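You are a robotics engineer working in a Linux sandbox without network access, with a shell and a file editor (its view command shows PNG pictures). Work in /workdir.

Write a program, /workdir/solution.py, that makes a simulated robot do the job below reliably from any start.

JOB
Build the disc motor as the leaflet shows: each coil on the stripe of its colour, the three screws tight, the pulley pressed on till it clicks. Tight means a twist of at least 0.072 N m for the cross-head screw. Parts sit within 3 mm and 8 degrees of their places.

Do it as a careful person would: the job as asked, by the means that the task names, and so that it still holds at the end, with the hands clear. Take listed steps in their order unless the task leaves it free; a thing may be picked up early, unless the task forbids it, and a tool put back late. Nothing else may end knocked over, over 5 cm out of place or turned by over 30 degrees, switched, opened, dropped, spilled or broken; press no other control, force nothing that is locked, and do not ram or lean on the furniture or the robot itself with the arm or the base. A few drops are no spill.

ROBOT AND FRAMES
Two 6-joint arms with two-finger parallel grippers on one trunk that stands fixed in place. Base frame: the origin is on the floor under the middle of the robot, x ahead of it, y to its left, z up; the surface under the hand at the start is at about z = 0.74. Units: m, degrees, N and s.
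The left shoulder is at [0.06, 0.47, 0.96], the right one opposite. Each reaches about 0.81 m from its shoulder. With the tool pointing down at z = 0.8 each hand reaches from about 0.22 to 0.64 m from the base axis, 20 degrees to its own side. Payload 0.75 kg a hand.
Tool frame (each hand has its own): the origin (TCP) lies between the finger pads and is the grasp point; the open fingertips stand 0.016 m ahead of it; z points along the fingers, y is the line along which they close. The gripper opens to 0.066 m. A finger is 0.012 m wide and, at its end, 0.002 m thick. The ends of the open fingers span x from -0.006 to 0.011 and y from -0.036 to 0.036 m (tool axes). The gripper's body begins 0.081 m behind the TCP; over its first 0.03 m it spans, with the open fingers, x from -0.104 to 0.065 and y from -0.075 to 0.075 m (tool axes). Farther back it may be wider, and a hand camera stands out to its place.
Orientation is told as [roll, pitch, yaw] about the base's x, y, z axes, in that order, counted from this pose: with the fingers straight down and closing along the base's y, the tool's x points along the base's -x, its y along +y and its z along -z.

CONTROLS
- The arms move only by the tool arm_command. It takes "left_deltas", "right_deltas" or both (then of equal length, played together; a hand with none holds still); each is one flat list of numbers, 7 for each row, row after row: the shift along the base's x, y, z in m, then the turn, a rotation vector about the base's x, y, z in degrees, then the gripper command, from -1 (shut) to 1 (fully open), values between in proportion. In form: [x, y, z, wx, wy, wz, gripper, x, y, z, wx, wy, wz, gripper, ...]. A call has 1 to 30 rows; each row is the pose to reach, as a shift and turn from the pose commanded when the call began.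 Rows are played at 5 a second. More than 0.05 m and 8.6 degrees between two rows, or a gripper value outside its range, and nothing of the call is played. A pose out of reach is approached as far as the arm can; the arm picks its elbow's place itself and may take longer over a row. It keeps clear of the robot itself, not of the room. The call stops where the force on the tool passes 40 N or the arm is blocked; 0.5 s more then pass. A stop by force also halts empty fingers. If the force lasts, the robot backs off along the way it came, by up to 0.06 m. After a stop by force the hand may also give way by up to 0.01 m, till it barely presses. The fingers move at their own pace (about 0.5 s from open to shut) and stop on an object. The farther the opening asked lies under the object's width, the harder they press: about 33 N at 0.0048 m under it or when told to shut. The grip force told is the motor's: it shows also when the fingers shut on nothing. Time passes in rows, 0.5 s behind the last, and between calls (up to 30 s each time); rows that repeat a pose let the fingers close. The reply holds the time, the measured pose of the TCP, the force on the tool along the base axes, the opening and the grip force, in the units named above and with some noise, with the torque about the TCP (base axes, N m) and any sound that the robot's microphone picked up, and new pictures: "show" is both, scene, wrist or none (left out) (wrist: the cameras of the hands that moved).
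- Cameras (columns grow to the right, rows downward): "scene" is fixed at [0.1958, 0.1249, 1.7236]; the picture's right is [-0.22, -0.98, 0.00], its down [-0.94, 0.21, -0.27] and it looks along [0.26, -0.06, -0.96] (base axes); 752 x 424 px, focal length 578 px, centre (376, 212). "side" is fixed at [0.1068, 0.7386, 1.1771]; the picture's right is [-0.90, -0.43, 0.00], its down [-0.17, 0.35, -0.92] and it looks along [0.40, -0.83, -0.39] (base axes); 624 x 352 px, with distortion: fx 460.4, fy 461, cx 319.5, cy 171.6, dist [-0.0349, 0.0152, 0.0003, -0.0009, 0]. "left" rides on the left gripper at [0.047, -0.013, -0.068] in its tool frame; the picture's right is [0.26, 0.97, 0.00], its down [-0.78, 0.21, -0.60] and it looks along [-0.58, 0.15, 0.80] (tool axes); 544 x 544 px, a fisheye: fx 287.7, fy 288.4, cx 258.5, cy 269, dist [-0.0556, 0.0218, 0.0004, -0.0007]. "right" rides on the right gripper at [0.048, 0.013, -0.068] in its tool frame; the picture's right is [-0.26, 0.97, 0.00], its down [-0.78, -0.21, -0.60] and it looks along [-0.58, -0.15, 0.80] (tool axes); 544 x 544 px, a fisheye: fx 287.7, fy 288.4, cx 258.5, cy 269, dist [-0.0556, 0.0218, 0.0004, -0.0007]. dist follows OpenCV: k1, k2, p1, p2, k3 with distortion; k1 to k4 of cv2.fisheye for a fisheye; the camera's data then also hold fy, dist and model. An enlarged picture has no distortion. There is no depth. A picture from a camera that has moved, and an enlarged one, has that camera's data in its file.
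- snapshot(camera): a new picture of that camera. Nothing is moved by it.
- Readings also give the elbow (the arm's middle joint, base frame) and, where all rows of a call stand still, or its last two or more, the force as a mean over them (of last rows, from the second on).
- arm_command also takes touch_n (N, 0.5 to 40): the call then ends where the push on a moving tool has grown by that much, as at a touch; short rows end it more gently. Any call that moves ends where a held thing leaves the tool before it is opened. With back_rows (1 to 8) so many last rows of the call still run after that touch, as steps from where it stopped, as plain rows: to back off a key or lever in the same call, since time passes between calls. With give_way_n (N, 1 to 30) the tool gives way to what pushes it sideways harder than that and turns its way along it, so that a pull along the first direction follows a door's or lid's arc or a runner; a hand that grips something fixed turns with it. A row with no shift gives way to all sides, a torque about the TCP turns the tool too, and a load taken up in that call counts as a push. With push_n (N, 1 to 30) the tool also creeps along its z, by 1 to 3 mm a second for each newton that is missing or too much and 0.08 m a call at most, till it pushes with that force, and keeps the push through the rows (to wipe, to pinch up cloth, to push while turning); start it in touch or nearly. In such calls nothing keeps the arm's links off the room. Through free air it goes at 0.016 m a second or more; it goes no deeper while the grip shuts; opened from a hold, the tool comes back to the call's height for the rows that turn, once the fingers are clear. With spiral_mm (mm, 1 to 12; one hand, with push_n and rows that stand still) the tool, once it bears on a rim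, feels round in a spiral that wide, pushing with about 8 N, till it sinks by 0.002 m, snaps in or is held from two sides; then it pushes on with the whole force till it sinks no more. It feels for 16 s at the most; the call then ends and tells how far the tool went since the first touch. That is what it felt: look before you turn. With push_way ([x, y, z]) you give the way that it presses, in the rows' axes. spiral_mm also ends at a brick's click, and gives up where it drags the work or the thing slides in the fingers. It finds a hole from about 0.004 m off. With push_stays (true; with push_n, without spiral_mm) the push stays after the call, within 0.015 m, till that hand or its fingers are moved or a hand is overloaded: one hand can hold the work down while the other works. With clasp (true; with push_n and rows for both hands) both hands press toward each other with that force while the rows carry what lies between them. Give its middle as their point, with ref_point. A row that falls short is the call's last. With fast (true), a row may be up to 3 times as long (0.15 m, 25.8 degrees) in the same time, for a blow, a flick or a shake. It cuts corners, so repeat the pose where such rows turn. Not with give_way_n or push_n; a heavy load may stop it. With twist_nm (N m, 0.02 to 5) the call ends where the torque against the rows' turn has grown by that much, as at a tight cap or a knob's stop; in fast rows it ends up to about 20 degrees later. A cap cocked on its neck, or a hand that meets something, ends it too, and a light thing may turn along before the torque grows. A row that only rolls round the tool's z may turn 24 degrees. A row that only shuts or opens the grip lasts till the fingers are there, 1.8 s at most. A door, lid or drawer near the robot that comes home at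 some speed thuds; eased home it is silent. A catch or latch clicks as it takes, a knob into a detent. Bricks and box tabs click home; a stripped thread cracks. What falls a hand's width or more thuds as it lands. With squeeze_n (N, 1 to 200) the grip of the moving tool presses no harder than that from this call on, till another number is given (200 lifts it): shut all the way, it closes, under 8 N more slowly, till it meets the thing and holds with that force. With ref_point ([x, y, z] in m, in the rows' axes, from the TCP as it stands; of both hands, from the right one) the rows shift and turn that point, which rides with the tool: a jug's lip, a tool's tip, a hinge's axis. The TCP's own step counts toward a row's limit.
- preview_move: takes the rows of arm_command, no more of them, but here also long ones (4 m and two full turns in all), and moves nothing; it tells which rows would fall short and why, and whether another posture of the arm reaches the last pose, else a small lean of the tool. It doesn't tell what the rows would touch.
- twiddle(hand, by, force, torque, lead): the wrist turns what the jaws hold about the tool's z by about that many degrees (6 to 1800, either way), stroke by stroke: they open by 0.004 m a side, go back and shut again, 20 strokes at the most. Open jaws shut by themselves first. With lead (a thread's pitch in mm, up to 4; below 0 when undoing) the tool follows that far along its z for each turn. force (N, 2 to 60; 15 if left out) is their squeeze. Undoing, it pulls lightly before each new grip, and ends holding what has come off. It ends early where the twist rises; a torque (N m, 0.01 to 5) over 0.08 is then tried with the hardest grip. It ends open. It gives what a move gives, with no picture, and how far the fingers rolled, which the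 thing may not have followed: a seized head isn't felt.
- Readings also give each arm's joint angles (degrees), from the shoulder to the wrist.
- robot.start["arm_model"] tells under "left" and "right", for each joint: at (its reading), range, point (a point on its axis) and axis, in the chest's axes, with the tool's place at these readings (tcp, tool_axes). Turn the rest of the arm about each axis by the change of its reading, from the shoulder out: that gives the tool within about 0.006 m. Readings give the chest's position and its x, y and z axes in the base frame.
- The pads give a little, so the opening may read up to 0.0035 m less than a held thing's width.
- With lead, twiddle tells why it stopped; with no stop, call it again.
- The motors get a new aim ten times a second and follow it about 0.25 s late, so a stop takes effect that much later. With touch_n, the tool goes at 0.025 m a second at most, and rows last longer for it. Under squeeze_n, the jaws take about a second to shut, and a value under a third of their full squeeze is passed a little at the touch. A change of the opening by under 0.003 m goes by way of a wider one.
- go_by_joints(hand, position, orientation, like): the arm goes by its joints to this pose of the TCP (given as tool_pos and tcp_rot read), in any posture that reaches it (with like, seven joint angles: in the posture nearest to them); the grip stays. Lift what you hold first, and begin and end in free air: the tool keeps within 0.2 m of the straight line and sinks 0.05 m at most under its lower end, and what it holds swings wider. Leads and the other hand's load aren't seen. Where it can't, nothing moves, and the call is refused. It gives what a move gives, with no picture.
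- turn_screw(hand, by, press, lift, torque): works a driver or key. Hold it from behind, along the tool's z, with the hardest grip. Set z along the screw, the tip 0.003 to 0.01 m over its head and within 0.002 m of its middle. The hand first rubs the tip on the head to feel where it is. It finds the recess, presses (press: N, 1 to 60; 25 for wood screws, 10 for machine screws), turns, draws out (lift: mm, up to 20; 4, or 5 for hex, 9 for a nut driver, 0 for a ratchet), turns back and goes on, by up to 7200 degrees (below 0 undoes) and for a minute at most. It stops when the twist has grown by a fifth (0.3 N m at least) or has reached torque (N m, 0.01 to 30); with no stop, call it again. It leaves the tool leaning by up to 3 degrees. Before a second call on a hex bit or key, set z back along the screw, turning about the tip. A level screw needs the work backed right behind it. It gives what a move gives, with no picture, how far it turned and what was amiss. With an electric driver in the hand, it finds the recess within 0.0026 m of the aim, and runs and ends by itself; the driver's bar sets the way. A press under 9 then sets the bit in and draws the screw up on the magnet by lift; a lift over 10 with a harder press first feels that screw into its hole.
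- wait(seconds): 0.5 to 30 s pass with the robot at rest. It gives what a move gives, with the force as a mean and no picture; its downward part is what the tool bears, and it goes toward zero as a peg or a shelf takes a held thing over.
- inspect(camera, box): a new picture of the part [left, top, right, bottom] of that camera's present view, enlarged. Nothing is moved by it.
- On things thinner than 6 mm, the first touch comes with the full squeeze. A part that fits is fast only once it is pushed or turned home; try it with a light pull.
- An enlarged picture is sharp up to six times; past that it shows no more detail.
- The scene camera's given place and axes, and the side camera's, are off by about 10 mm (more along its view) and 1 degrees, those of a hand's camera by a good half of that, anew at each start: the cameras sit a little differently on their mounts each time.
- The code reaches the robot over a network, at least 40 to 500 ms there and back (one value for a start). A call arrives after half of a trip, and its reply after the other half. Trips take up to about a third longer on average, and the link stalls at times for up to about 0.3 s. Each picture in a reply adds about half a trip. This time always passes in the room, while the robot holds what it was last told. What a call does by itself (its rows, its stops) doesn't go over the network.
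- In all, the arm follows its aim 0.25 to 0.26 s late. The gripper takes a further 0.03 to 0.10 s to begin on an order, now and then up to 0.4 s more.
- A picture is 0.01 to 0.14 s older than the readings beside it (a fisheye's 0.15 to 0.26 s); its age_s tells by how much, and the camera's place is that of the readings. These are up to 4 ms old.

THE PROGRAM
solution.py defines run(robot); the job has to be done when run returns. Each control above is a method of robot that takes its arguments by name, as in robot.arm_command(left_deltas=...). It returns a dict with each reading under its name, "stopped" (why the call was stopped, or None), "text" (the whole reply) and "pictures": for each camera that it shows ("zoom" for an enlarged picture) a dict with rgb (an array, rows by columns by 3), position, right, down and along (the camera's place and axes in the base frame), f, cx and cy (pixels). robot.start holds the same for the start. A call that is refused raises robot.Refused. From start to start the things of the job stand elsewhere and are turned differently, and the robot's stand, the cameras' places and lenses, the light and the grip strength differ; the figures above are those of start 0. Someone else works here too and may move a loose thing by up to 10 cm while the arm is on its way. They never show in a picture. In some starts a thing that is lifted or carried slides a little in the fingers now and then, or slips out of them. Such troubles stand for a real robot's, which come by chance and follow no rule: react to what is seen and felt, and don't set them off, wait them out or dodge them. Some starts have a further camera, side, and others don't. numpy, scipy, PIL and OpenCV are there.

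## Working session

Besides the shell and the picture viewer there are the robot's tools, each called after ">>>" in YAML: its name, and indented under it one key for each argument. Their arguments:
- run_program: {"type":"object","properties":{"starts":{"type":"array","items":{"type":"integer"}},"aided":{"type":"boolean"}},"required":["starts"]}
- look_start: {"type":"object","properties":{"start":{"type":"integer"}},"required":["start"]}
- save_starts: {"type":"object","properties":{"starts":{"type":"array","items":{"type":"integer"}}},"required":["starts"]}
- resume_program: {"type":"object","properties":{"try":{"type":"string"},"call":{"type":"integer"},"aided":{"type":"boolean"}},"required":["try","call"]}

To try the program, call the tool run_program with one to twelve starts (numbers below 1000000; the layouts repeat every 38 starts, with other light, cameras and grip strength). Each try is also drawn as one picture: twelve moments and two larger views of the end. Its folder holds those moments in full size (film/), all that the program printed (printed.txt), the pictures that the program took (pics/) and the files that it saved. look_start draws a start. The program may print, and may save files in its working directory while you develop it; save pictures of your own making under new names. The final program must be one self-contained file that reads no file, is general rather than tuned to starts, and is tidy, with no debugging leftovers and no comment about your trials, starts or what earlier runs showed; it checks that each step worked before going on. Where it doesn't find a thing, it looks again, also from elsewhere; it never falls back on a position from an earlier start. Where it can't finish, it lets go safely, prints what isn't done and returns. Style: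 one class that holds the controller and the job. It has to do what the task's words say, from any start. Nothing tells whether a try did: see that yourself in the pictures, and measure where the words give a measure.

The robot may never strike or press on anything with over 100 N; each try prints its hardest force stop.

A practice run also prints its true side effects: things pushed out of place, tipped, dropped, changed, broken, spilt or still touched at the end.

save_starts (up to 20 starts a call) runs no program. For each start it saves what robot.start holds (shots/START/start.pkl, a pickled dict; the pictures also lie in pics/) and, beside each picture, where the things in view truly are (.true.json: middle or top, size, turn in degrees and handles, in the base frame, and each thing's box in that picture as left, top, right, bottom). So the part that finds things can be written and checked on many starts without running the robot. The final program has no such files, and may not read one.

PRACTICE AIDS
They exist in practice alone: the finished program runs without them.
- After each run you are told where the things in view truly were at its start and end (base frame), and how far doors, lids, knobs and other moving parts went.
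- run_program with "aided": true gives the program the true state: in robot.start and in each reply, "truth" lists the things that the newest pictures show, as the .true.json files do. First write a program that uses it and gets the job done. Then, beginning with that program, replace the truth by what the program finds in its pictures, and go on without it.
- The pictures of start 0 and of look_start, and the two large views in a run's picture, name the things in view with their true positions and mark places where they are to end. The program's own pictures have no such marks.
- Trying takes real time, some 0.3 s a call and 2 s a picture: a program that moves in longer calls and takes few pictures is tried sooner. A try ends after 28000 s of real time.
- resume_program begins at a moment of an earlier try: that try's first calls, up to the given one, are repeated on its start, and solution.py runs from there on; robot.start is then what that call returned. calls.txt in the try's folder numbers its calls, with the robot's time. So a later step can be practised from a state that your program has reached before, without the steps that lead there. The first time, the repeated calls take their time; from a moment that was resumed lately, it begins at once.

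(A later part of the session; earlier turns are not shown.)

```bash
cd /workdir && cat src/q_put.py src/s_job.py src/z_run.py
```

```text
    # ------------------------------------------------------------------------------------------------ putting

    def frame(self):
        """What the hand takes its bearings from: the base, with the plate once that is on."""
        plate = [placed(PLATE.shape, spun(0, UP * 60)) for thing in self.things if thing.fitted and thing.kind is PLATE]
        return joined(base_shape(self.stripes), *plate)

    def fitted_faces(self, base, without=None):
        """The faces of the other parts that are in, when the base is seen at this pose."""
        faces = [apply(t.at, t.kind.shape.faces) for t in self.things if t.fitted and t is not without and t.kind is not PLATE]
        return apply(base @ inv(self.base), np.concatenate([np.zeros((0, 3, 3))] + faces))

    def covered(self, view, base):
        """The view with the parts that are in, and the one in the hand, among what hides the frame in it."""
        held = [apply(view.tool @ view.arm.hold, view.arm.held.kind.shape.faces)] if view.arm.held else []
        return view_with(view, screens=np.concatenate([view.screens, self.fitted_faces(base)] + held))

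    def sight_work(self, arm, *close):
        """Where the base is, as this hand sees it from where it stands."""
        view, fits = self.look(arm), []
        for searches in ((5, 2.5), (14, 8, 4, 2.5)):
            rough = fit(joined(self.frame(), fixtures_shape()), self.base, [self.covered(view, self.base)],
                        firmness(0.6 * searches[0], 0.14 * searches[0]), searches, 900)
            fits.append(fit(self.frame(), rough.at, [self.covered(v, rough.at) for v in (view, *close)], firmness(1, 0.3), (2, 1.1), 700))
            self.note(' work', rough.score, fits[-1].score, fits[-1].count, offset(fits[-1].at, self.base) * DEG)
            if fits[-1].score > 0.58:
                break
        return max(fits, key=lambda found: found.score).at

    def follow(self, before, after):
        """Takes note that the board has slid by as much as the base was seen to move; gives the base's pose moved so."""
        shift, turned = (after - before)[:3, 3] * (1, 1, 0), heading(after[:3, 0]) - heading(before[:3, 0])
        move = shifted(self.base, shift) @ spun(turned) @ inv(self.base)
        for thing in self.things:
            if thing.at is not None and off_board(self.base, thing.at[:3, 3]) < 0:
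                thing.at = move @ thing.at
        self.furniture, self.fixed = (np.where(off_board(self.base, points)[..., None] < 0, apply(move, points), points)
                                      for points in (self.furniture, self.fixed))
        self.base = move @ self.base
        return pose(turn(UP, turned) @ before[:3, :3], before[:3, 3] + shift)

    def enter(self, arm, seat, entry):
        """One try at getting the held part into the mouth of its seat, which lies entry higher; tells how deep it got."""
        kind = arm.held.kind
        point, mouth = apply(arm.hold, UP * kind.foot), apply(seat, UP * (kind.foot + entry))
        goal = shifted(seat, UP * (entry + 4)) @ inv(arm.hold)
        off = offset(goal, tool_of(arm))
        if np.linalg.norm(off[:3]) > 6 or np.linalg.norm(off[3:]) * kind.radius > 0.6:
            self.glide(arm, goal)
        good = self.settle(arm, point, mouth - UP * 0.5, 0.55, (2, 7))
        self.note(' over', good, apply(tool_of(arm), point) - mouth, offset(tool_of(arm), goal)[3:] * 57.3)
        for aim in (4, 6.5):
            miss = self.dip(arm, point, mouth - UP * aim) - UP * aim
            self.note('   dip', miss, np.array(self.reply[arm.hand + '_wrist_force']))
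            if -miss[2] > min(2.5, entry / 2):
                break
        return -miss[2]

    def lower(self, arm, seat, until):
        """Takes the held part down along its seat's axis till it is so high over it, or goes no further."""
        point, foot = apply(arm.hold, UP * arm.held.kind.foot), apply(seat, UP * arm.held.kind.foot)
        height, stalls = apply(tool_of(arm), point)[2] - foot[2], 0
        while height > until and stalls < 2:
            target = foot + UP * max(until - 2 - 2 * stalls, height - 6)
            goal = shifted(seat, target - foot) @ inv(arm.hold)
            if np.linalg.norm(offset(goal, tool_of(arm))[3:]) * arm.held.kind.radius > 1.5:
                self.glide(arm, goal, free=False)
            else:
                self.step(arm, np.linalg.solve(self.rates(arm, point), target - apply(tool_of(arm), point)), free=False)
            before, height = height, apply(tool_of(arm), point)[2] - foot[2]
            stalls += before - height < 1
            self.note('   low', apply(tool_of(arm), point) - foot, np.array(self.reply[arm.hand + '_wrist_force']))

    def release(self, arm):
        """Eases off, lets go of the part, and draws the hand back."""
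        thing, gap = arm.held, arm.gap
        self.step(arm, np.zeros(3), free=False)
        arm.held = None
        self.grip(arm, gap + 3.5, gap + 7)
        back = self.backed(arm, tool_of(arm), 35)
        self.glide(arm, back, 18)
        self.grip(arm, self.widest(arm, back, self.obstacles([thing]), gap + 7))

    def sight_lug(self, view, slot, base, screw):
        """Where the base is, going by the plate's arm at a screw's slot in a close view; the screw hides some of it."""
        view = view_with(view, screens=np.r_[view.screens, apply(screw, SCREW.shape.faces)])
        guesses = [shifted(base @ slot.seat, (x, y, 0)) for x, y in product((-2, 0, 2), repeat=2)]
        found = best_fit(POST_TOP, guesses, [view], firmness((1.5, 1.5, 0.4), 0.3), (1.5, 1, 0.7), 400)
        self.note(' lug', found.score, found.count, (found.at - base @ slot.seat)[:3, 3])
        return shifted(base, (found.at - base @ slot.seat)[:3, 3]) if found.score > 0.45 else base

    def insert(self, arm, end):
        """Brings the held part into its slot, measuring anew for each try; gives the base's pose if it went in. The depth at
        which a screw stalls beside its hole tells how far along the camera's sight that was misjudged."""
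        slot, kind, bias = end.slot, arm.held.kind, np.zeros(3)
        self.travel(arm, shifted(end.seat, UP * (slot.entry + slot.hover)) @ inv(arm.hold))
        for peck in range(14):
            close = self.sight_hold(arm)
            base = self.sight_work(arm, close)
            if kind is SCREW:
                base = self.sight_lug(close, slot, base, close.tool @ arm.hold)
            seat = shifted(lined_up(kind, base @ slot.seat, tool_of(arm) @ arm.hold), bias)
            depth = self.enter(arm, shifted(seat, polar(0.45 * math.sqrt(max(peck - 1, 0)), 137.5 * peck)), slot.entry)
            if slot.entry <= 5 and (depth > 0.3 * slot.entry or peck > 2):
                return base
            if depth > 2.5:
                self.lower(arm, seat, slot.until)
                self.sight_hold(arm, np.r_[apply(base, self.frame().faces), self.fitted_faces(base)])
                foot = pose(None, UP * kind.foot)
                height, aside, turned = misfit(kind, tool_of(arm) @ arm.hold @ foot, seat @ foot)
                self.note(' in', height, aside, turned)
                if height < slot.entry - 2.5 and aside < 4 and turned < 12:
                    return base
            elif kind is SCREW:
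                sight = seat[:3, 3] + UP * 5.9 - close.at[:3, 3]
                bias = sight / -sight[2] * np.clip(-bias[2] + 0.6 * (depth - 0.5), -2.5, 2.5)
                self.note(' bias', bias)
            self.glide(arm, shifted(tool_of(arm), UP * (slot.entry + 7 - misfit(kind, tool_of(arm) @ arm.hold, seat)[0])))
        return None

    def sight_screw(self, arm, slot, base, height):
        """Looks closely at a screw that is up to some height over its slot; gives the base's pose and the head's fit."""
        view = self.look(arm, apply(base @ slot.seat, UP * 8), 24)
        if arm.held:
            view.screens = np.r_[view.screens, apply(view.tool @ arm.hold, arm.held.kind.shape.faces)]
        base = self.sight_lug(view, slot, base, shifted(base @ slot.seat, UP * height / 2))
        guesses = [shifted(base @ slot.seat, UP * h) for h in np.arange(0, max(height, 0) + 1, 1.5)]
        found = best_fit(head_shape(), guesses, [view], firmness((0.3, 0.3, 1), 1), (1.5, 1, 0.6), 300)
        found.view = view
        self.note(' head', found.score, found.count, np.array(misfit(SCREW, found.at, base @ slot.seat)), offset(base, self.base)[:3])
        return base, found

    def sight_slot(self, arm, slot, base, height):
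        """Looks closely at a part that is up to some height over its slot; gives the base's pose and the part's fit. It is
        taken to be askew only where that explains the picture clearly better."""
        kind, seat = slot.kind, base @ slot.seat
        if kind is SCREW:
            return self.sight_screw(arm, slot, base, height)
        view = self.look(arm, seat[:3, 3] + UP * min(kind.top, 8), kind.radius + 16)
        covered = self.covered(view, base)
        covered.screens = np.r_[covered.screens, apply(seat, kind.shape.faces)[:0 if kind is PLATE else None]]
        base = fit(self.frame(), base, [covered], firmness(1.5, 0.2), (2.5, 1.4, 0.8), 500).at
        seat = base @ slot.seat
        frame = base_shape() if kind is PLATE else self.frame()
        view.screens = np.r_[view.screens, apply(base, frame.faces), self.fitted_faces(base, slot.thing)]
        guesses = [shifted(seat, UP * h) @ spun(spin) for h in np.arange(0, height + 1, 1.5)
                   for spin in ((0, 15, 30) if kind is ROTOR else (0,))]
        square, askew = (best_fit(kind.shape, guesses, [view], firm, (2.5, 1.5, 0.9), 300)
                         for firm in (firmness((0.4, 0.4, 1.5), (0.3, 0.3, 5)), firmness((1, 1, 1.5), (3, 3, 5))))
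        for found in (square, askew):
            self.note(' slot', found.score, found.count, np.array(misfit(kind, found.at, seat)), offset(base, self.base)[:3])
        return base, askew if askew.score > square.score + 0.1 else square

    def check(self, arm, thing, slot, base, sure=0.3):
        """Sees whether a part that was let go in its slot sits right, and takes note of where it is."""
        base, found = self.sight_slot(arm, slot, base, slot.entry + 1)
        height, aside, turned = misfit(thing.kind, found.at, base @ slot.seat)
        thing.at = self.base @ inv(base) @ found.at
        if found.score < sure:
            self.lose(thing, thing.at)
        elif height < {SCREW.name: 7.5, PULLEY.name: 13}.get(thing.kind.name, 1.8) and aside < 2.2 and turned < 6:
            slot.thing, thing.fitted = thing, True

    def set_down(self, arm, end):
        thing = arm.held
        self.travel(arm, shifted(end.tool, UP * 14))
        self.glide(arm, shifted(end.tool, -UP * 2.5), 7, free=False)
        if tool_of(arm)[2, 3] > end.tool[2, 3] + 1.5:
            self.dip(arm, np.zeros(3), end.tool[:3, 3] - UP * 2)
        thing.at, thing.relays, thing.views = settled(self.base, thing.kind, end.seat), thing.relays + 1, []
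        self.release(arm)

    def put_aside(self, arm):
        """Sets the held part down on a free spot, or else back where it came from."""
        thing = arm.held
        if thing.kind is DRIVER:
            return self.stow(arm)
        slots = [slot for step in self.steps for slot in step if slot.kind is thing.kind]
        end = self.ending(self.stagings(thing, slots, arm)(arm, arm.hold), arm.gap, self.obstacles([thing]))
        self.set_down(arm, end if end.cost < math.inf else Record(seat=thing.at, tool=shifted(thing.at, UP) @ inv(arm.hold)))

    def deliver(self, plan):
        """Takes the part that has been picked up to the best of the plan's endings for the way in which it is held."""
        arm, thing = plan.arm, plan.thing
        self.sight_hold(arm)
        end = self.ending(plan.endings(arm, arm.hold), arm.gap, self.obstacles([thing]))
        if end.cost == math.inf:
            raise RuntimeError("the %s sits badly in the fingers" % thing.kind.name)
        if end.slot is None:
            return self.set_down(arm, end)
        base = self.insert(arm, end)
        if base is None:
            raise RuntimeError("%s won't go in" % end.slot.name)
        thing.at, thing.views = self.base @ inv(base) @ tool_of(arm) @ arm.hold, []
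        self.release(arm)
        self.check(arm, thing, end.slot, base)

    # ------------------------------------------------------------------------------------------------ the job

    def open_points(self, slots):
        return [slot for slot in slots if slot.thing is None or slot.kind in (SCREW, PULLEY) and not slot.fast]

    def fasten(self, slots):
        if slots[0].kind is PULLEY:
            return self.press(slots[0])
        high = [slot for slot in slots if slot.cross is None]
        return self.run_down(high[0]) if high else self.tighten(slots)

    def advance(self, slots):
        """Does the next thing that a step of the leaflet needs."""
        for arm in self.arms:
            if arm.held:
                self.put_aside(arm)
        empty = [slot for slot in slots if slot.thing is None]
        if not empty:
            return self.fasten(self.open_points(slots))
        things = [thing for thing in self.things if not thing.fitted and any(slot.kind is thing.kind for slot in empty)]
        plans = [self.best_plan(thing, [slot for slot in empty if slot.kind is thing.kind]) for thing in things if thing.at is not None]
        plan = min(plans + [Record(cost=math.inf)], key=lambda plan: plan.cost)
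        missing = [thing for thing in things if thing.at is None]
        if missing and (plan.cost == math.inf or missing[0].last is not None):
            return self.search(missing[0], empty)
        if plan.cost == math.inf:
            self.leeway = min(self.leeway + 2.5, 5)
            self.lose(things[0], things[0].at)
            raise RuntimeError("no grip is found for the %s" % things[0].kind.name)
        self.note('PLAN', plan.thing.kind.name, plan.arm.hand, plan.cost, (inv(self.base) @ plan.thing.at)[:3, 3].round(), 'tilt', int(angle(plan.thing.at[:3, 2], UP)), 'w', plan.grip.width, np.degrees(joints_for(plan.arm, plan.take.tool)).round(), np.degrees(joints_for(plan.arm, plan.end.tool)).round(), plan.end.slot.name if plan.end.slot else (inv(self.base) @ plan.end.seat)[:3, 3].round())
        if self.take(plan):
            self.deliver(plan)
            self.leeway = 0.0

    def complete(self, slots):
        """Works at a step of the leaflet till it is done, taking setbacks as they come."""
        for _ in range(10 + 6 * len(slots)):
            if not self.open_points(slots):
                return
            try:
                self.advance(slots)
            except Exception as setback:
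                print("Setback:", setback)
        if self.open_points(slots):
            raise RuntimeError("too many setbacks")

    def withdraw(self):
        for arm in self.arms:
            if arm.held:
                self.put_aside(arm)
            self.park(arm)

    def build(self):
        try:
            self.take_stock(self.survey())
            for slots in self.steps:
                self.complete(slots)
        except Exception as failure:
            print("Giving up:", failure)
        self.withdraw()
        left = [slot.name + (" (in, but not fast)" if slot.thing else "") for slots in self.steps for slot in self.open_points(slots)]
        print("Not done: " + ", ".join(left) if left else "The motor is built.")


def run(robot):
    MotorBuilder(robot).build()
```

```bash
cd /workdir && cat src/r_finish.py src/c_arm.py
```

```text
    # ------------------------------------------------------------------------------------------------ fastening

    def fan(self, slot):
        """The best arm and range of tool poses for turning a screw by its head. An upright tool only rolls; one that has to
        lean swings round the screw's axis, with the low corner of its fingertips at the head."""
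        top, obstacles, fans = apply(self.base, slot.seat[:3, 3] + UP * 5.9), self.obstacles([slot.thing]), []
        for arm, tilt in product(self.arms, (0, 4, 14, 20, 26, 32, 38, 44)):
            way, ways = heading(top - arm.shoulder), np.arange(-150, 151, 10)
            lowest = np.array([8.5 if tilt > 4 else 0, 0, TIP[2]])
            point = lowest + tool_axes(0, tilt).T @ (X * np.interp(tilt, (4, 14, 20), (0, 2.5, 1.3)) + UP * 1.5)

            def tool(turned, at, way=way, tilt=tilt, point=point):
                rot = tool_axes(way + turned, tilt) if tilt > 4 else tool_axes(way, tilt, -turned)
                return pose(rot, at + UP * (1.5 if tilt else 1.8) - rot @ point)

            def cost(turned):
                low = tool(turned, top + UP * 2)
                q = joints_for(arm, low)
                usable = freedom(q) > 2 and strain(q) < 9 and clearance(self.base, obstacles, low, 20)[1] > 4
                return strain(np.r_[q[:5], 0]) if usable else math.inf
            costs = np.array([cost(turned) for turned in ways])
            fans += [Record(arm=arm, rolls=tilt <= 4, tool=tool, point=point, start=ways[j], sweep=ways[j] - ways[i], tilt=tilt,
                            cost=300 / (ways[j] - ways[i] - 20) + costs[i:j + 1].max() + tilt / 20 + 2 * (tilt > 4))
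                     for i in range(len(ways)) for j in range(i + 4, len(ways))]
        best = min(fans, key=lambda fan: fan.cost)
        if best.cost == math.inf:
            raise RuntimeError("%s is out of reach" % slot.name)
        self.note('fan', best.arm.hand, best.tilt, best.start, best.sweep, best.cost)
        return best

    def stroke(self, fan, at, start, end, opening, **options):
        """Turns the hand about a screw's axis, from one of the fan's angles to another."""
        arm = fan.arm
        path = [joints_for(arm, fan.tool(turned, at)) for turned in np.linspace(start, end, 2 + int(abs(end - start) / 23.4))]
        if fan.rolls:
            path = [np.r_[joints(arm, arm.read)[:5], q[5]] for q in path[1:]]
        else:
            path = self.eased(arm, [joints_for(arm, fan.tool(turned, at)) for turned in np.linspace(start, end, 25)], 38)
        return self.play(arm, path, opening, free=False, **options)

    def run_down(self, slot):
        """Turns a screw with the fingers, stroke by stroke, till they slip on it and its cross stays put. The last strokes
        are such that a cross that has followed them doesn't look as it did."""
        fan = self.fan(slot)
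        arm, thing, gap = fan.arm, slot.thing, 19
        telling = max(sweep for sweep in range(40, min(fan.sweep, 140) + 1, 10) if abs(wrap(sweep, 90)) >= 30)
        self.take_turn(arm)
        self.travel(arm, fan.tool(fan.start, apply(self.base, slot.seat[:3, 3] + UP * 24)), gap)
        base, height, cross, tested, stays = self.sight_work(arm), 7.0, 0.0, False, 0
        for count in range(16 + 3200 // int(fan.sweep)):
            seen, found = self.sight_screw(arm, slot, base, height + 1)
            if found.score < 0.35:
                self.glide(arm, shifted(tool_of(arm), UP * 25), 18)
                if count == 0:
                    slot.thing, thing.fitted = None, False
                    self.lose(thing, thing.at)
                raise RuntimeError("%s can't be made out" % slot.name)
            base = self.follow(base, seen)
            height, before, cross = misfit(SCREW, found.at, seen @ slot.seat)[0], cross, cross_angle(found.view, found.at)
            thing.at = shifted(self.base @ slot.seat, UP * max(height, 0))
            stays = stays + 1 if tested and height < 1.4 and abs(wrap(cross - before, 90)) < 9 else 0
            self.note('screw', count, height, cross, wrap(cross - before, 90), stays)
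            if stays == 2:
                slot.cross = cross
                break
            at = apply(seen @ slot.seat, UP * (5.7 + max(height - 2, 0)))
            goal = fan.tool(fan.start, at)
            if np.linalg.norm(offset(goal, tool_of(arm)) * (1, 1, 1, 150, 150, 150)) > 6:
                self.glide(arm, goal)
            self.settle(arm, fan.point, apply(goal, fan.point), 1.3, (-1.0, 2.0 if height > 2 else 1.0), 2 + (height < 2))
            self.note(' at head', apply(tool_of(arm), fan.point) - apply(goal, fan.point))
            sweep = 40 if stays else telling if height < 0.8 or count * fan.sweep > 2600 else min(fan.sweep, 300)
            reply = self.stroke(fan, at, fan.start, fan.start - sweep, 0, squeeze_n=200)
            tested = arm.gap > 6.5 and not reply["stopped"] and abs(wrap(sweep, 90)) >= 30
            self.note(' stroke', sweep, arm.gap, reply[arm.hand + '_finger_force'], float(np.dot(reply[arm.hand + '_wrist_torque'], tool_of(arm)[:3, 2])), apply(tool_of(arm), fan.point) - apply(goal, fan.point))
            self.stroke(fan, at + UP * 0.7, fan.start - sweep, fan.start, gap)
        self.glide(arm, shifted(tool_of(arm), UP * 25), 18)

    def bite(self, arm, hold, slot):
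        """The best pose for the screwdriver, held so, in a screw's cross: one from which the arm can turn it on."""
        seats = [spun(slot.cross + way, apply(self.base, slot.seat[:3, 3] + UP * (7 - DRIVER.foot))) for way in range(0, 360, 90)]
        bites = [Record(slot=slot, seat=seat, tool=seat @ inv(hold),
                        cost=max(self.effort(arm, shifted(seat, UP * up) @ spun(turned) @ inv(hold))
                                 for up, turned in ((18, 0), (0, -20), (0, -40)))) for seat in seats]
        return min(bites, key=lambda bite: bite.cost)

    def bitings(self, slots):
        """Gives what it costs an arm to tighten these screws with the screwdriver, held so that the camera sees its tip."""
        def endings(arm, hold):
            bites = sorted((self.bite(arm, hold, slot) for slot in slots), key=lambda bite: bite.cost)
            if hold[0, 2] > -0.3 or bites[0].cost == math.inf:
                return []
            return [Record(tool=bites[0].tool, cost=np.mean([min(bite.cost, 40) for bite in bites]))]
        return endings

    def twist(self, arm, seat, by):
        """Leans on the screwdriver in a cross and turns it. It wedges there, so it is turned back a little on its way out."""
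        def path(*stages):
            return [joints_for(arm, shifted(seat, UP * up) @ spun(-turned) @ inv(arm.hold)) for up, turned in stages]
        reply = self.play(arm, path(*((-4, turned) for turned in np.linspace(0, by, 2 + int(by / 4)))), free=False)
        self.note(' twist', by, np.array(reply[arm.hand + '_wrist_force']), np.array(reply[arm.hand + '_wrist_torque']), apply(tool_of(arm) @ arm.hold, UP * DRIVER.foot) - apply(seat, UP * DRIVER.foot))
        by = -heading((inv(seat) @ tool_of(arm) @ arm.hold)[:3, 0])
        self.play(arm, path((-2, by - 4), (0, by - 8), (2, by - 8), (3, by - 3), (5, by - 11), (8, by - 7), (13, by - 7)), free=False)

    def drive(self, arm, slot):
        """Turns a screw that is down on with the screwdriver. Each degree adds about 0.01 N m, so it is tight, with a good
        margin, once its cross is seen to have gone round by 15."""
        bite = self.bite(arm, arm.hold, slot)
        if bite.cost == math.inf:
            return
        self.travel(arm, shifted(bite.tool, UP * 18))
        base = self.sight_work(arm)
        for attempt in range(6):
            self.sight_hold(arm)
            seen, found = self.sight_screw(arm, slot, base, 0)
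            if found.score < 0.35:
                raise RuntimeError("%s can't be made out" % slot.name)
            base, cross = self.follow(base, seen), cross_angle(found.view, found.at)
            slot.turned += wrap(slot.cross - cross - 20, 90) + 20 if slot.bitten else 0
            slot.cross, slot.fast = cross, slot.turned > 15
            self.note(' cross', cross, slot.turned, self.truths())
            if slot.fast or attempt == 5:
                return
            spin = heading(bite.seat[:3, 0])
            seat = spun(spin + wrap(cross - spin + 15, 90) - 15, apply(seen @ slot.seat, UP * (7 - DRIVER.foot)))
            self.enter(arm, shifted(seat, polar(0.6 * math.sqrt(max(attempt - 1, 0)), 137.5 * attempt)), 3)
            slot.bitten = True
            self.twist(arm, seat, 37 - max(slot.turned, 0))
            self.glide(arm, shifted(bite.seat, UP * 18) @ inv(arm.hold), 25)

    def tighten(self, slots):
        """Fetches the screwdriver for these screws, and puts it back."""
        thing = next(thing for thing in self.things if thing.kind is DRIVER)
        if thing.at is None:
            return self.search(thing)
        plan = self.plan(thing, self.bitings(slots), 80)
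        if plan.cost == math.inf:
            self.lose(thing, thing.at)
            raise RuntimeError("no grip is found for the screwdriver")
        self.note('PLAN driver', plan.arm.hand, plan.cost, plan.grip.width, np.degrees(joints_for(plan.arm, plan.take.tool)).round(), angle(plan.hold[:3, 2], -UP))
        if self.take(plan):
            self.sight_hold(plan.arm)
            for slot in slots:
                self.drive(plan.arm, slot)
            self.stow(plan.arm)

    def stow(self, arm):
        """Puts the screwdriver back into its holder, turned as it was."""
        thing = arm.held
        base = self.insert(arm, Record(slot=HOLDER, seat=self.base @ HOLDER.seat))
        if base is None:
            raise RuntimeError("the screwdriver won't go into its holder")
        thing.at = self.base @ HOLDER.seat
        self.release(arm)

    def press(self, slot):
        """Presses the pulley home with the fingertips, harder and harder till it clicks."""
        thing, gap = slot.thing, 20
        obstacles, options = self.obstacles([thing]), []
        for arm, tilt, spin in product(self.arms, range(0, 45, 5), (0, 30, -30, 90, -90)):
            rot = tool_axes(heading(thing.at[:3, 3] - arm.shoulder), tilt, spin * (tilt == 0))
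            point = TIP + X * 5.5 * (tilt > 0)
            tool = pose(rot, apply(thing.at, UP * PULLEY.top) - rot @ point)
            options.append(Record(arm=arm, tool=tool, point=point, cost=self.effort(arm, tool)))
        best = cheapest(options, lambda option: self.crowding(option.tool, gap, obstacles), 20)
        if best.cost == math.inf:
            raise RuntimeError("the pulley is out of reach")
        arm = best.arm
        self.take_turn(arm)
        self.travel(arm, best.tool @ pose(None, -UP * 30), 40)
        base, found = self.sight_slot(arm, slot, self.sight_work(arm), slot.entry)
        top = apply(found.at, UP * PULLEY.top)
        tool = pose(best.tool[:3, :3], top - best.tool[:3, :3] @ best.point)
        self.glide(arm, shifted(tool, UP * 4), opening=gap)
        self.settle(arm, best.point, top, 1.0, (1, 6), 3)
        start, clicked = arm.aim, False
        for depth in range(10, 70, 6):
            reply = self.send(arm, [shifted(start, -UP * (depth - k)) for k in (3, 0)], [gap] * 2)
            clicked = "click" in reply["text"]
            self.note(' press', depth, apply(tool_of(arm), best.point) - top, np.array(reply[arm.hand + '_wrist_force']), clicked)
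            if clicked or reply["stopped"]:
                break
        self.step(arm, np.zeros(3), free=False)
        self.glide(arm, tool @ pose(None, -UP * 30), 18)
        self.grip(arm, 40)
        base, found = self.sight_slot(arm, slot, base, slot.entry)
        thing.at = self.base @ inv(base) @ found.at
        slot.fast = misfit(PULLEY, found.at, base @ slot.seat)[0] < (2.5 if clicked else 0.8)

# ---------------------------------------------------------------------------------------------------- arms

JOINT_AXES = np.eye(3)[[2, 1, 1, 0, 1, 0]]  # azimuth, shoulder, elbow, forearm roll, wrist pitch, wrist roll
FLANGE = np.array([[0.0, 0, 1], [0, 1, 0], [-1, 0, 0]])
FINGERS_DOWN = np.diag([-1.0, 1, -1])
# Spreads of what the readings don't tell: the zero of each joint, the arm's foot and the camera's mount.
DOUBT = np.r_[np.radians([0.3, 0.6, 0.6, 2, 2, 2]), 25, 25, 8, np.radians([1.2, 1.2, 4]), 7, 7, 7, np.radians([0.7] * 3)]
TIP = np.array([3.0, 0, 16])  # the middle of the fingertips in the tool's frame
OPEN = 66.0


def make_arm(hand, start):
    model = start["arm_model"][hand]
    shoulder, elbow, wrist = (np.array(model["point"][k]) * 1000 for k in (1, 3, 5))
    links = np.linalg.norm([elbow - shoulder, wrist - elbow, np.array(model["tcp"]) * 1000 - wrist], axis=1)
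    read = read_pose(start, hand)
    return Record(hand=hand, shoulder=shoulder + np.array(start["chest position"]) * 1000, links=links,
                  errors=np.zeros(len(DOUBT)), sightings=[], camera=inv(read) @ make_view(start["pictures"][hand], 1).told,
                  white=np.full(3, 110.0), read=read, aim=None, sag=np.zeros(6), opening=OPEN,
                  gap=OPEN, held=None, hold=None, width=0.0)


def read_pose(reply, hand):
    rot = Rotation.from_euler("xyz", reply[hand + "_tcp_rot"], degrees=True).as_matrix()
    return pose(rot @ FINGERS_DOWN, np.array(reply[hand + "_tool_pos"]) * 1000)


def frames(arm, q):
    """The tool's pose as it would be read, and a point and the direction of each joint's axis."""
    rot, at, points, axes = np.eye(3), arm.shoulder, [], []
    for turned, axis, link in zip(q, JOINT_AXES, (0, arm.links[0], arm.links[1], 0, 0, arm.links[2])):
        points.append(at)
        axes.append(rot @ axis)
        rot = rot @ cv2.Rodrigues(axis * turned)[0]
        at = at + rot[:, 0] * link
    return pose(rot @ FLANGE, at), np.array(points), np.array(axes)


def joints(arm, tool):
    a, b, c = arm.links
    w = tool[:3, 3] - c * tool[:3, 2] - arm.shoulder
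    d = min(np.linalg.norm(w), a + b - 1e-3)
    azimuth = math.atan2(w[1], w[0])
    lift = -math.atan2(w[2], math.hypot(w[0], w[1])) - math.acos(max(-1, min(1, (a * a + d * d - b * b) / (2 * a * d))))
    elbow = math.acos(max(-1, min(1, (d * d - a * a - b * b) / (2 * a * b))))
    ca, sa, ce, se = math.cos(azimuth), math.sin(azimuth), math.cos(lift + elbow), math.sin(lift + elbow)
    m = np.array([[ca * ce, sa * ce, -se], [-sa, ca, 0], [ca * se, sa * se, ce]]) @ tool[:3, :3] @ FLANGE.T
    return np.array([azimuth, lift, elbow, math.atan2(m[1, 0], -m[2, 0]), math.acos(max(-1, min(1, m[0, 0]))),
                     math.atan2(m[0, 1], m[0, 2])])


def footing(arm, errors):
    return nudge(pose(None, arm.shoulder), errors[6:12]) @ pose(None, -arm.shoulder)


def true_tool(arm, q, errors=None):
    """Where the tool is when the joints read q."""
    errors = arm.errors if errors is None else errors
    return footing(arm, errors) @ frames(arm, q + errors[:6])[0]


def true_camera(arm, errors=None):
    """The camera's pose in the tool's frame."""
    return nudge(arm.camera, (arm.errors if errors is None else errors)[12:])


def joints_for(arm, tool):
    """What the joints read when the tool truly is at this pose."""
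    return joints(arm, inv(footing(arm, arm.errors)) @ tool) - arm.errors[:6]


def tool_of(arm):
    return true_tool(arm, joints(arm, arm.read))


def aim_for(arm, q, way=0.0):
    """The pose to command for joint readings q: against gravity, and against friction in joints that move some way."""
    reach = span(frames(arm, q)[0][:3, 3], arm.shoulder)
    sag, friction = (0, -0.0023 * reach, -0.48, 0, 0, 0), (0.08, 0.2 + 0.0013 * reach, 0.42, 0.18, 0.26, 0.15)
    return frames(arm, q + arm.sag + np.radians(sag) + np.radians(friction) * way)[0]


def freedom(q):
    """By about how many degrees the joints are inside the range in which the arm moves well, clear of the trunk."""
    _, lift, elbow, roll, pitch, spin = np.degrees(q)
    ahead = 303 * (math.cos(q[1]) + math.cos(q[1] + q[2])) * math.cos(q[0])
    return min(-lift - 10, lift + 150, elbow - 14, 147 - elbow, 97 - abs(roll), pitch - 10, 117 - pitch, 167 - abs(spin),
               (ahead - 140) / 6)


def strain(q):
    """How awkward a posture is for fine work."""
    _, lift, elbow, roll, pitch, spin = np.degrees(q)
    return ((max(0, 60 - elbow) / 17) ** 2 + (max(0, 35 - pitch) / 12) ** 2 + (roll / 45) ** 2 + (spin / 150) ** 4
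            + (max(0, lift + 16) / 5) ** 2)


def tool_axes(azimuth, tilt, spin=0.0):
    """A tool that points down, leans its fingers by tilt towards the azimuth and is spun about its own axis."""
    return turn(UP, azimuth) @ turn(Y, -tilt) @ FINGERS_DOWN @ turn(UP, spin)


def calibrate(arm):
    """Finds the errors that best explain all sightings of the base and of the hand's own fingers."""
    def misses(scaled):
        errors = scaled * DOUBT
        camera = true_camera(arm, errors)
        return np.concatenate([scaled] + [
            s.weight @ offset((np.eye(4) if s.q is None else true_tool(arm, s.q, errors)) @ camera @ s.seen, s.truth)
            for s in arm.sightings])
    arm.errors = least_squares(misses, arm.errors / DOUBT, loss="soft_l1", f_scale=2.5, max_nfev=8).x * DOUBT


def register(arm, view):
    """Places a view of the hand's camera, and the fingers that hide parts of it, by the arm's present calibration."""
    view.tool = true_tool(arm, view.q)
    view.at, view.white = view.tool @ true_camera(arm) @ view.lens, arm.white
    view.screens = apply(view.tool, finger_shape(view.gap, whole=True).faces)
    return view


def sighting(view, found, truth, slack, q=None):
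    """A fitted pose as the camera saw it, weighted by the fit's own spread and a slack on top of it."""
    spread = np.linalg.inv(found.info + np.eye(6) * 1e-6) * 4 + np.linalg.inv(slack)
    return Record(q=q, seen=view.lens @ inv(view.at) @ found.at, truth=truth, weight=np.linalg.cholesky(np.linalg.inv(spread)).T)
```

```bash
cd /workdir && cat lib.py | head -80; sed -n 68,82p runs/033_start10/calls.txt | cut -c1-300; cat runs/033_start10/printed.txt | tail -20 | cut -c1-300
```

```text
import os
os.environ.setdefault('OMP_NUM_THREADS','1'); os.environ.setdefault('OPENBLAS_NUM_THREADS','1')
import glob,json,pickle,sys,time
_s=''.join(open(_f).read() for _f in sorted(glob.glob('/workdir/src/[a-y]_*.py'))); open('/workdir/v/all.py','w').write(_s); exec(compile(_s,'/workdir/v/all.py','exec'))
np.set_printoptions(precision=2,suppress=True,linewidth=170)
def load(path,white=(100,105,108)):
    path=path[:-4] if path.endswith('.png') else path
    c=json.load(open(path+'.json')); c['rgb']=cv2.imread(path+'.png')[...,::-1]
    v=make_view(c,np.array(white,float)); v.raw=c['rgb']; return v
def draw(v,shape,at,img=None,sc=1,gamma=1):
    if img is None: img=cv2.resize(((getattr(v,'raw',v.rgb)[...,::-1]/255.)**gamma*255).astype('u1'),None,fx=sc,fy=sc,interpolation=cv2.INTER_CUBIC)
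    t=trace(shape,at,v,3,1500)
    if t:
      for p,s in zip(t.pixels,pulls(t,at,1.)[0].max(1)):
        cv2.circle(img,tuple((((p+.5)*sc-.5)*16).astype(int)),10,(0,255,0) if s>0.3 else (255,0,255),-1,cv2.LINE_AA,4)
    return img
def crop(v,shape,at,size=300,half=None,gamma=.7,centre=None):
    p=project(v,apply(at,shape.ends[:,0])); c=(p.max(0)+p.min(0))/2 if centre is None else project(v,centre); h=half or max(20,(p.max(0)-p.min(0)).max()*.7)
    sc=size/2/h; M=np.array([[sc,0,size/2-c[0]*sc],[0,sc,size/2-c[1]*sc]])
    img=cv2.warpAffine(((getattr(v,'raw',v.rgb)[...,::-1]/255.)**gamma*255).astype('u1'),M,(size,size),flags=cv2.INTER_CUBIC)
    t=trace(shape,at,v,3,500)
    if t:
      for q,s in zip(t.pixels,pulls(t,at,1.)[0].max(1)):
        cv2.circle(img,tuple(((M@np.r_[q,1])*16).astype(int)),9,(0,255,0) if s>0.3 else (255,0,255),-1,cv2.LINE_AA,4)
    return img
def tile(ims,cols,path='/workdir/v/a.png',labels=None):
    ims=[i.copy() for i in ims]
    for i,l in zip(ims,labels or []): cv2.putText(i,str(l),(3,14),0,.45,(0,255,255),1,cv2.LINE_AA)
    ims+=[np.zeros_like(ims[0])]*(-len(ims)%cols)
    cv2.imwrite(path,np.vstack([np.hstack(ims[i:i+cols]) for i in range(0,len(ims),cols)]))
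DEG=np.array([1,1,1,57.296,57.296,57.296])
def bundle(build,p,fixed,groups,searches=(8,5,3,3),firm=firmness(20,10),wd=0.3):
    """groups: list of [views, pose]; fits the dimensions p"""
    names=[k for k in p if k not in fixed]; p=dict(p); n=len(names); poses=[g[1] for g in groups]
    for srch in searches:
        s=build(p); poses=[fit(s,a,g[0],firm,(srch,),600,g[1]).at for a,g in zip(poses,groups)]
        D=[(build({**p,k:p[k]+0.01}).ends-s.ends)/0.01 for k in names]
        N=n+6*len(groups); x=np.zeros(N); T=[]
        for i,(g,a) in enumerate(zip(groups,poses)):
            for v in g[0]:
                t=trace(s,a,v,srch,600)
                if not t: continue
                S=slopes(t,a); J=np.zeros((len(S),N)); J[:,n+6*i:n+6*i+6]=S
                for j,d in enumerate(D): J[:,j]=(((d[t.edge,0]*(1-t.share[:,None])+d[t.edge,1]*t.share[:,None])@a[:3,:3].T)*S[:,:3]).sum(1)
                T.append((t,J))
        for sp in np.geomspace(srch/2,0.8,8):
            H=np.zeros((N,N)); H[:n,:n]=np.eye(n)*wd; H[n:,n:]=np.kron(np.eye(len(groups)),firm); g=-H@x
            for t,J in T:
                m=t.found-(J@x)[:,None]; pu=t.strength*np.exp(-.5*(m/sp)**2); to=pu.sum(1); W=J.T/(to+.15)/sp**2
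                H+=W*to@J; g+=W@(pu*m).sum(1)
            x+=np.linalg.solve(H,g)
        for j,k in enumerate(names): p[k]+=x[j]
        poses=[nudge(a,x[n+6*i:n+6*i+6]) for i,a in enumerate(poses)]
    sd=np.sqrt(np.diag(np.linalg.inv(H)))
    print(' '.join(f'{k}={p[k]:.2f}({sd[j]:.2f})' for j,k in enumerate(names)))
    return p,poses

ALLKINDS={k.name:k for k in KIT}
class Unpick(pickle.Unpickler):
    def persistent_load(self,p): return ALLKINDS[p[1]] if p[0]=='kind' else cv2.imdecode(np.frombuffer(p[1],'u1'),1).astype(np.float32)
def state(run,n):
    run=sorted(glob.glob('/workdir/runs/'+run+'*'),key=len)[0]; d=MotorBuilder.__new__(MotorBuilder); vars(d).update(Unpick(open(run+'/state_%d.pkl'%n,'rb')).load()); d.note=lambda *a:print(*[round(float(x),2) if isinstance(x,(float,np.floating)) else x for x in a]); return d
def getrun(run,only=None):
    run=sorted(glob.glob('/workdir/runs/'+run+'*'),key=len)[0]; L=Record(**Unpick(open(run+'/log.pkl','rb')).load()); L.dir=run
    files=[f for f in sorted(glob.glob(run+'/pics/*.png'),key=lambda f:int(f.split('/')[-1].split('_')[0])) if '/000_' not in f]
    L.views=[]
    for s,f in zip(L.shots,files[len(files)-len(L.shots):]):
        if only and s['n'] not in only: continue
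        v=Record(**s); v.raw=cv2.imread(f)[...,::-1]; v.rgb=cv2.GaussianBlur(v.raw.astype(np.float32),(0,0),.8); v.file=f
        v.arm=[a for a in L.arms if a.hand==s['hand']][0]; L.views.append(v)
    return L
def truth(start):
    T=[]
    for f in sorted(glob.glob(f'/workdir/shots/{start}/pics/*.true.json')):
        J=json.load(open(f))
        for t in (J if isinstance(J,list) else J.get('things',[])):
            if not any(t['name']==u['name'] and t['centre']==u['centre'] for u in T): T.append(t)
    return T
def base_of(start):
    T=truth(start)
68 164.1 s arm_command
69 166.1 s arm_command
70 166.3 s inspect
71 172.9 s arm_command
72 173.7 s go_by_joints
73 174.6 s go_by_joints
74 176.1 s arm_command
75 176.9 s go_by_joints
76 177.8 s go_by_joints
77 179.1 s arm_command
78 180.0 s go_by_joints
79 180.8 s go_by_joints
80 182.6 s arm_command
81 183.5 s go_by_joints
82 184.3 s go_by_joints
Setback: the rotor sits badly in the fingers
Setback: the left arm doesn't get where it should
Setback: the left arm doesn't get where it should
Setback: the left arm doesn't get where it should
Setback: the left arm doesn't get where it should
Setback: the left arm doesn't get where it should
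Setback: the left arm doesn't get where it should
Setback: the left arm doesn't get where it should
Setback: the left arm doesn't get where it should
Setback: the left arm doesn't get where it should
Setback: the left arm doesn't get where it should
Setback: the left arm doesn't get where it should
Setback: the left arm doesn't get where it should
Setback: the left arm doesn't get where it should
Setback: the left arm doesn't get where it should
Setback: the left arm doesn't get where it should
RuntimeError: too many setbacks
real 741 cpu 64 robot 325 calls 205
```

View /workdir/runs/033_start10/film.png

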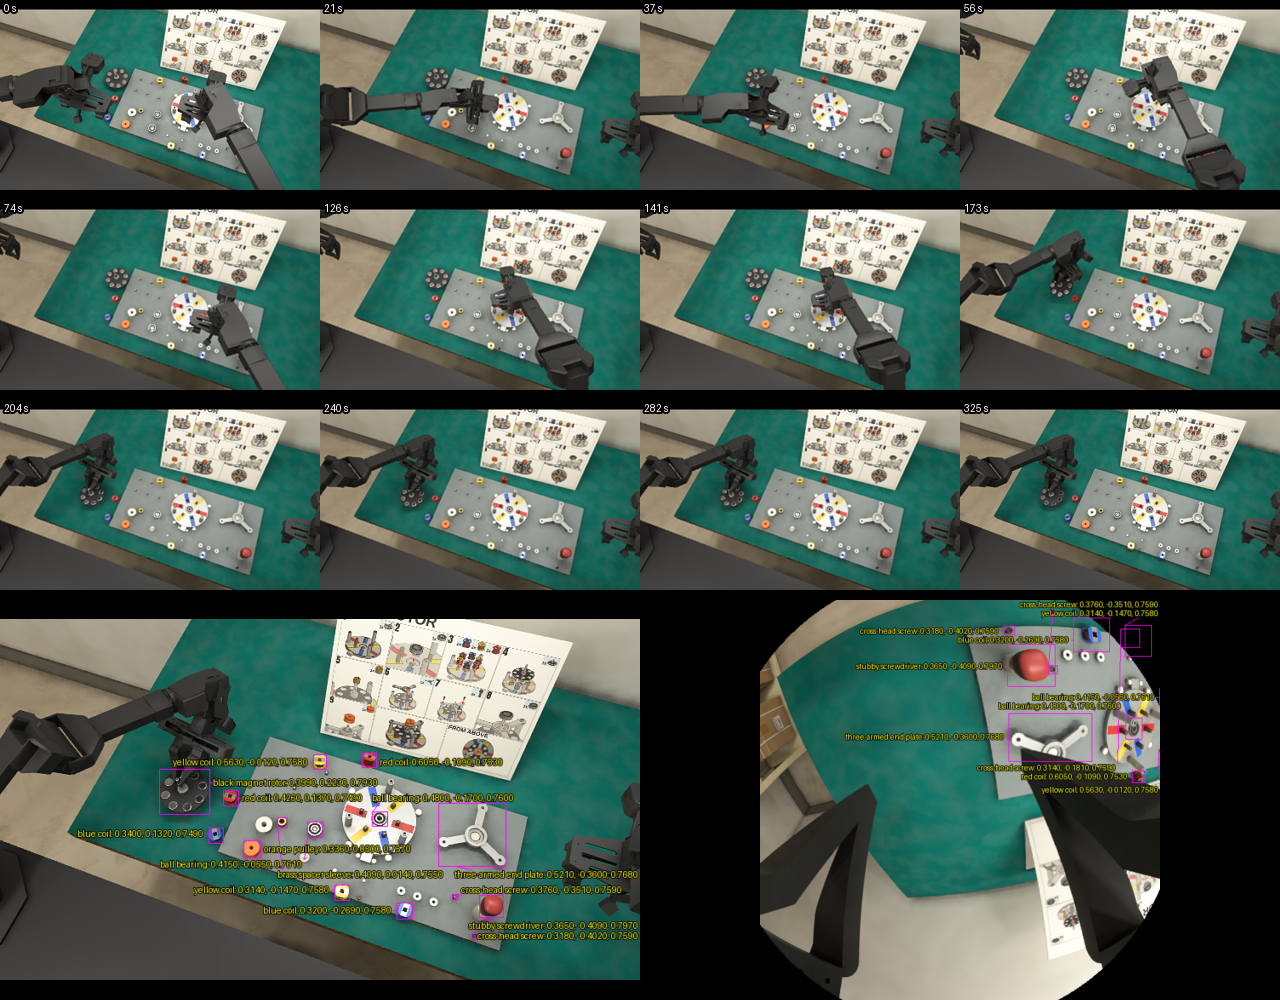

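```bash
cd /workdir && cat dev.py | head -90; cat xh.py; cat x13.py
```

```text
import pickle, time, traceback, sys, copy, os
np.set_printoptions(precision=2, suppress=True, linewidth=200)
DEG = np.array([1, 1, 1, 57.296, 57.296, 57.296])
ALLKINDS = {k.name: k for k in KIT}


class Pick(pickle.Pickler):
    def persistent_id(self, o):
        if isinstance(o, Record) and 'grips' in vars(o) and ALLKINDS.get(o.name) is o: return ('kind', o.name)
        if isinstance(o, np.ndarray) and o.ndim == 3 and o.shape[2] == 3 and o.dtype == np.float32 and o.shape[0] > 100:
            return ('rgb', cv2.imencode('.jpg', o.round().astype('u1'), [1, 95])[1].tobytes())


class Unpick(pickle.Unpickler):
    def persistent_load(self, p):
        return ALLKINDS[p[1]] if p[0] == 'kind' else cv2.imdecode(np.frombuffer(p[1], 'u1'), 1).astype(np.float32)


class Dev(MotorBuilder):
    def __init__(self, robot):
        self.n, self.notes, self.shots, self.calls, self.t = 0, open('notes.txt', 'w'), [], [], 0
        self.pic0 = {k: v for k, v in robot.start.get('pictures', {}).items()}
        if RESUME:
            self.robot = robot
            vars(self).update(Unpick(open(RESUME, 'rb')).load())
            robot.start['pictures'] = pickle.load(open(RESUME.rsplit('/', 1)[0] + '/pic0.pkl', 'rb'))
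            self.pic0 = robot.start['pictures']; self.shots = []; self.calls = []
            self.relink()
        else:
            MotorBuilder.__init__(self, robot)
        pickle.dump(self.pic0, open('pic0.pkl', 'wb'))

    def relink(self):
        for old, new in zip(sum(self.steps, []), sum(leaflet_steps(self.stripes), [])):
            vars(old).update({k: v for k, v in vars(new).items() if k not in ('thing', 'fast', 'cross', 'bitten', 'turned')})
        fresh = MotorBuilder.__new__(MotorBuilder)
        for k, v in EXTRA.items(): vars(self).setdefault(k, v)

    def note(self, *a):
        print('%d t%.0f' % (self.n, self.t), *[round(float(x), 2) if isinstance(x, (float, np.floating)) else x for x in a], file=self.notes, flush=True)

    def truths(self):
        return [(t['yaw'], t['centre']) for t in self.reply.get('truth', []) if ('head screw' in t['name'] or 'driver' in t['name']) and t['centre'][2] > 0.8]

    def call(self, name, **k):
        try:
            r = MotorBuilder.call(self, name, **k)
        except self.robot.Refused as e:
            self.note('REFUSED', name, e); raise
        self.n += 1; self.t = r.get('time_s', self.t); self.reply = {a: b for a, b in r.items() if a != 'pictures'}
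        self.calls.append((self.n, name, k, self.reply, [a.aim for a in self.arms]))
        odd = [l for l in r['text'].split('\n') if any(w in l for w in ('sound', 'hear', 'click', 'thud', 'crack'))]
        if r.get('stopped') or odd:
            self.note('STOP/SOUND', name, r.get('stopped'), odd)
        return r

    def look(self, arm, *a, **k):
        v = MotorBuilder.look(self, arm, *a, **k)
        v.n = self.n; v.held = arm.held and arm.held.kind.name; v.hold = arm.hold; v.why = sys._getframe(1).f_code.co_name
        self.shots.append({**{k: x for k, x in vars(v).items() if k not in ('rgb', 'arm')}, 'hand': arm.hand}); return v

    def advance(self, slots):
        self.checkpoint()
        try:
            return MotorBuilder.advance(self, slots)
        except Exception as e:
            self.note('SETBACK', repr(e), traceback.format_exc() if not isinstance(e, RuntimeError) else ''); raise
        finally:
            if os.path.exists('/workdir/STOP') or time.time() > self.until: raise KeyboardInterrupt('stopped by hand')

    def checkpoint(self, tag=''):
        state = {k: v for k, v in vars(self).items() if k not in ('robot', 'notes', 'shots', 'calls', 'pic0', 'until')}
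        Pick(open('state_%d.pkl' % self.n, 'wb')).dump(state); self.note('CHECKPOINT', tag)

    def dump(self):
        Pick(open('log.pkl', 'wb')).dump(dict(shots=self.shots, calls=self.calls, base=self.base, arms=self.arms, things=self.things, stripes=self.stripes, steps=self.steps))


EXTRA = {}


def run(robot):
    d = Dev(robot); t0, c0 = time.time(), time.process_time(); d.until = t0 + 1e9
    try:
        experiment(d)
    except BaseException:
        d.note('CRASH', traceback.format_exc()); print(traceback.format_exc().strip().split('\n')[-1])
    d.dump(); print('real %.0f cpu %.0f robot %.0f calls %d' % (time.time() - t0, time.process_time() - c0, d.t, d.n))


def start_of(d):
    p = np.array(d.robot.start['left_tool_pos'])
    return next((int(s) for s in os.listdir('/workdir/shots') if np.abs(np.array(pickle.load(open('/workdir/shots/%s/start.pkl' % s, 'rb'))['left_tool_pos']) - p).max() < 6e-4), -1)


def steps(d, which, minutes=1e5):
    d.until = time.time() + 60 * minutes
    if not RESUME: d.take_stock(d.survey())
    for k in which: d.complete(d.steps[k])
    d.checkpoint('end'); d.withdraw()




def experiment(d):
    s = start_of(d); d.note('start', s); d.until = time.time() + 60 * 42
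    d.take_stock(d.survey())
    screws = {1: (1, 0), 22: (2,), 5: (0,), 9: (2, 0), 16: (1, 0), 11: (1,)}
    if s == 5:
        d.complete([slot for slot in d.steps[1] if slot.kind is COILS[YELLOW]])
    if s in screws:
        d.complete(d.steps[4])
        if s in (22, 11):
            for _ in range(14):
                if any(slot.thing is None for slot in d.steps[5]):
                    try: d.advance(d.steps[5])
                    except RuntimeError: pass
        d.complete([d.steps[5][k] for k in screws[s]])
    else:
        for k in (0, 2, 3, 4, 6, 7): d.complete(d.steps[k])
    d.checkpoint('end'); d.withdraw()
```

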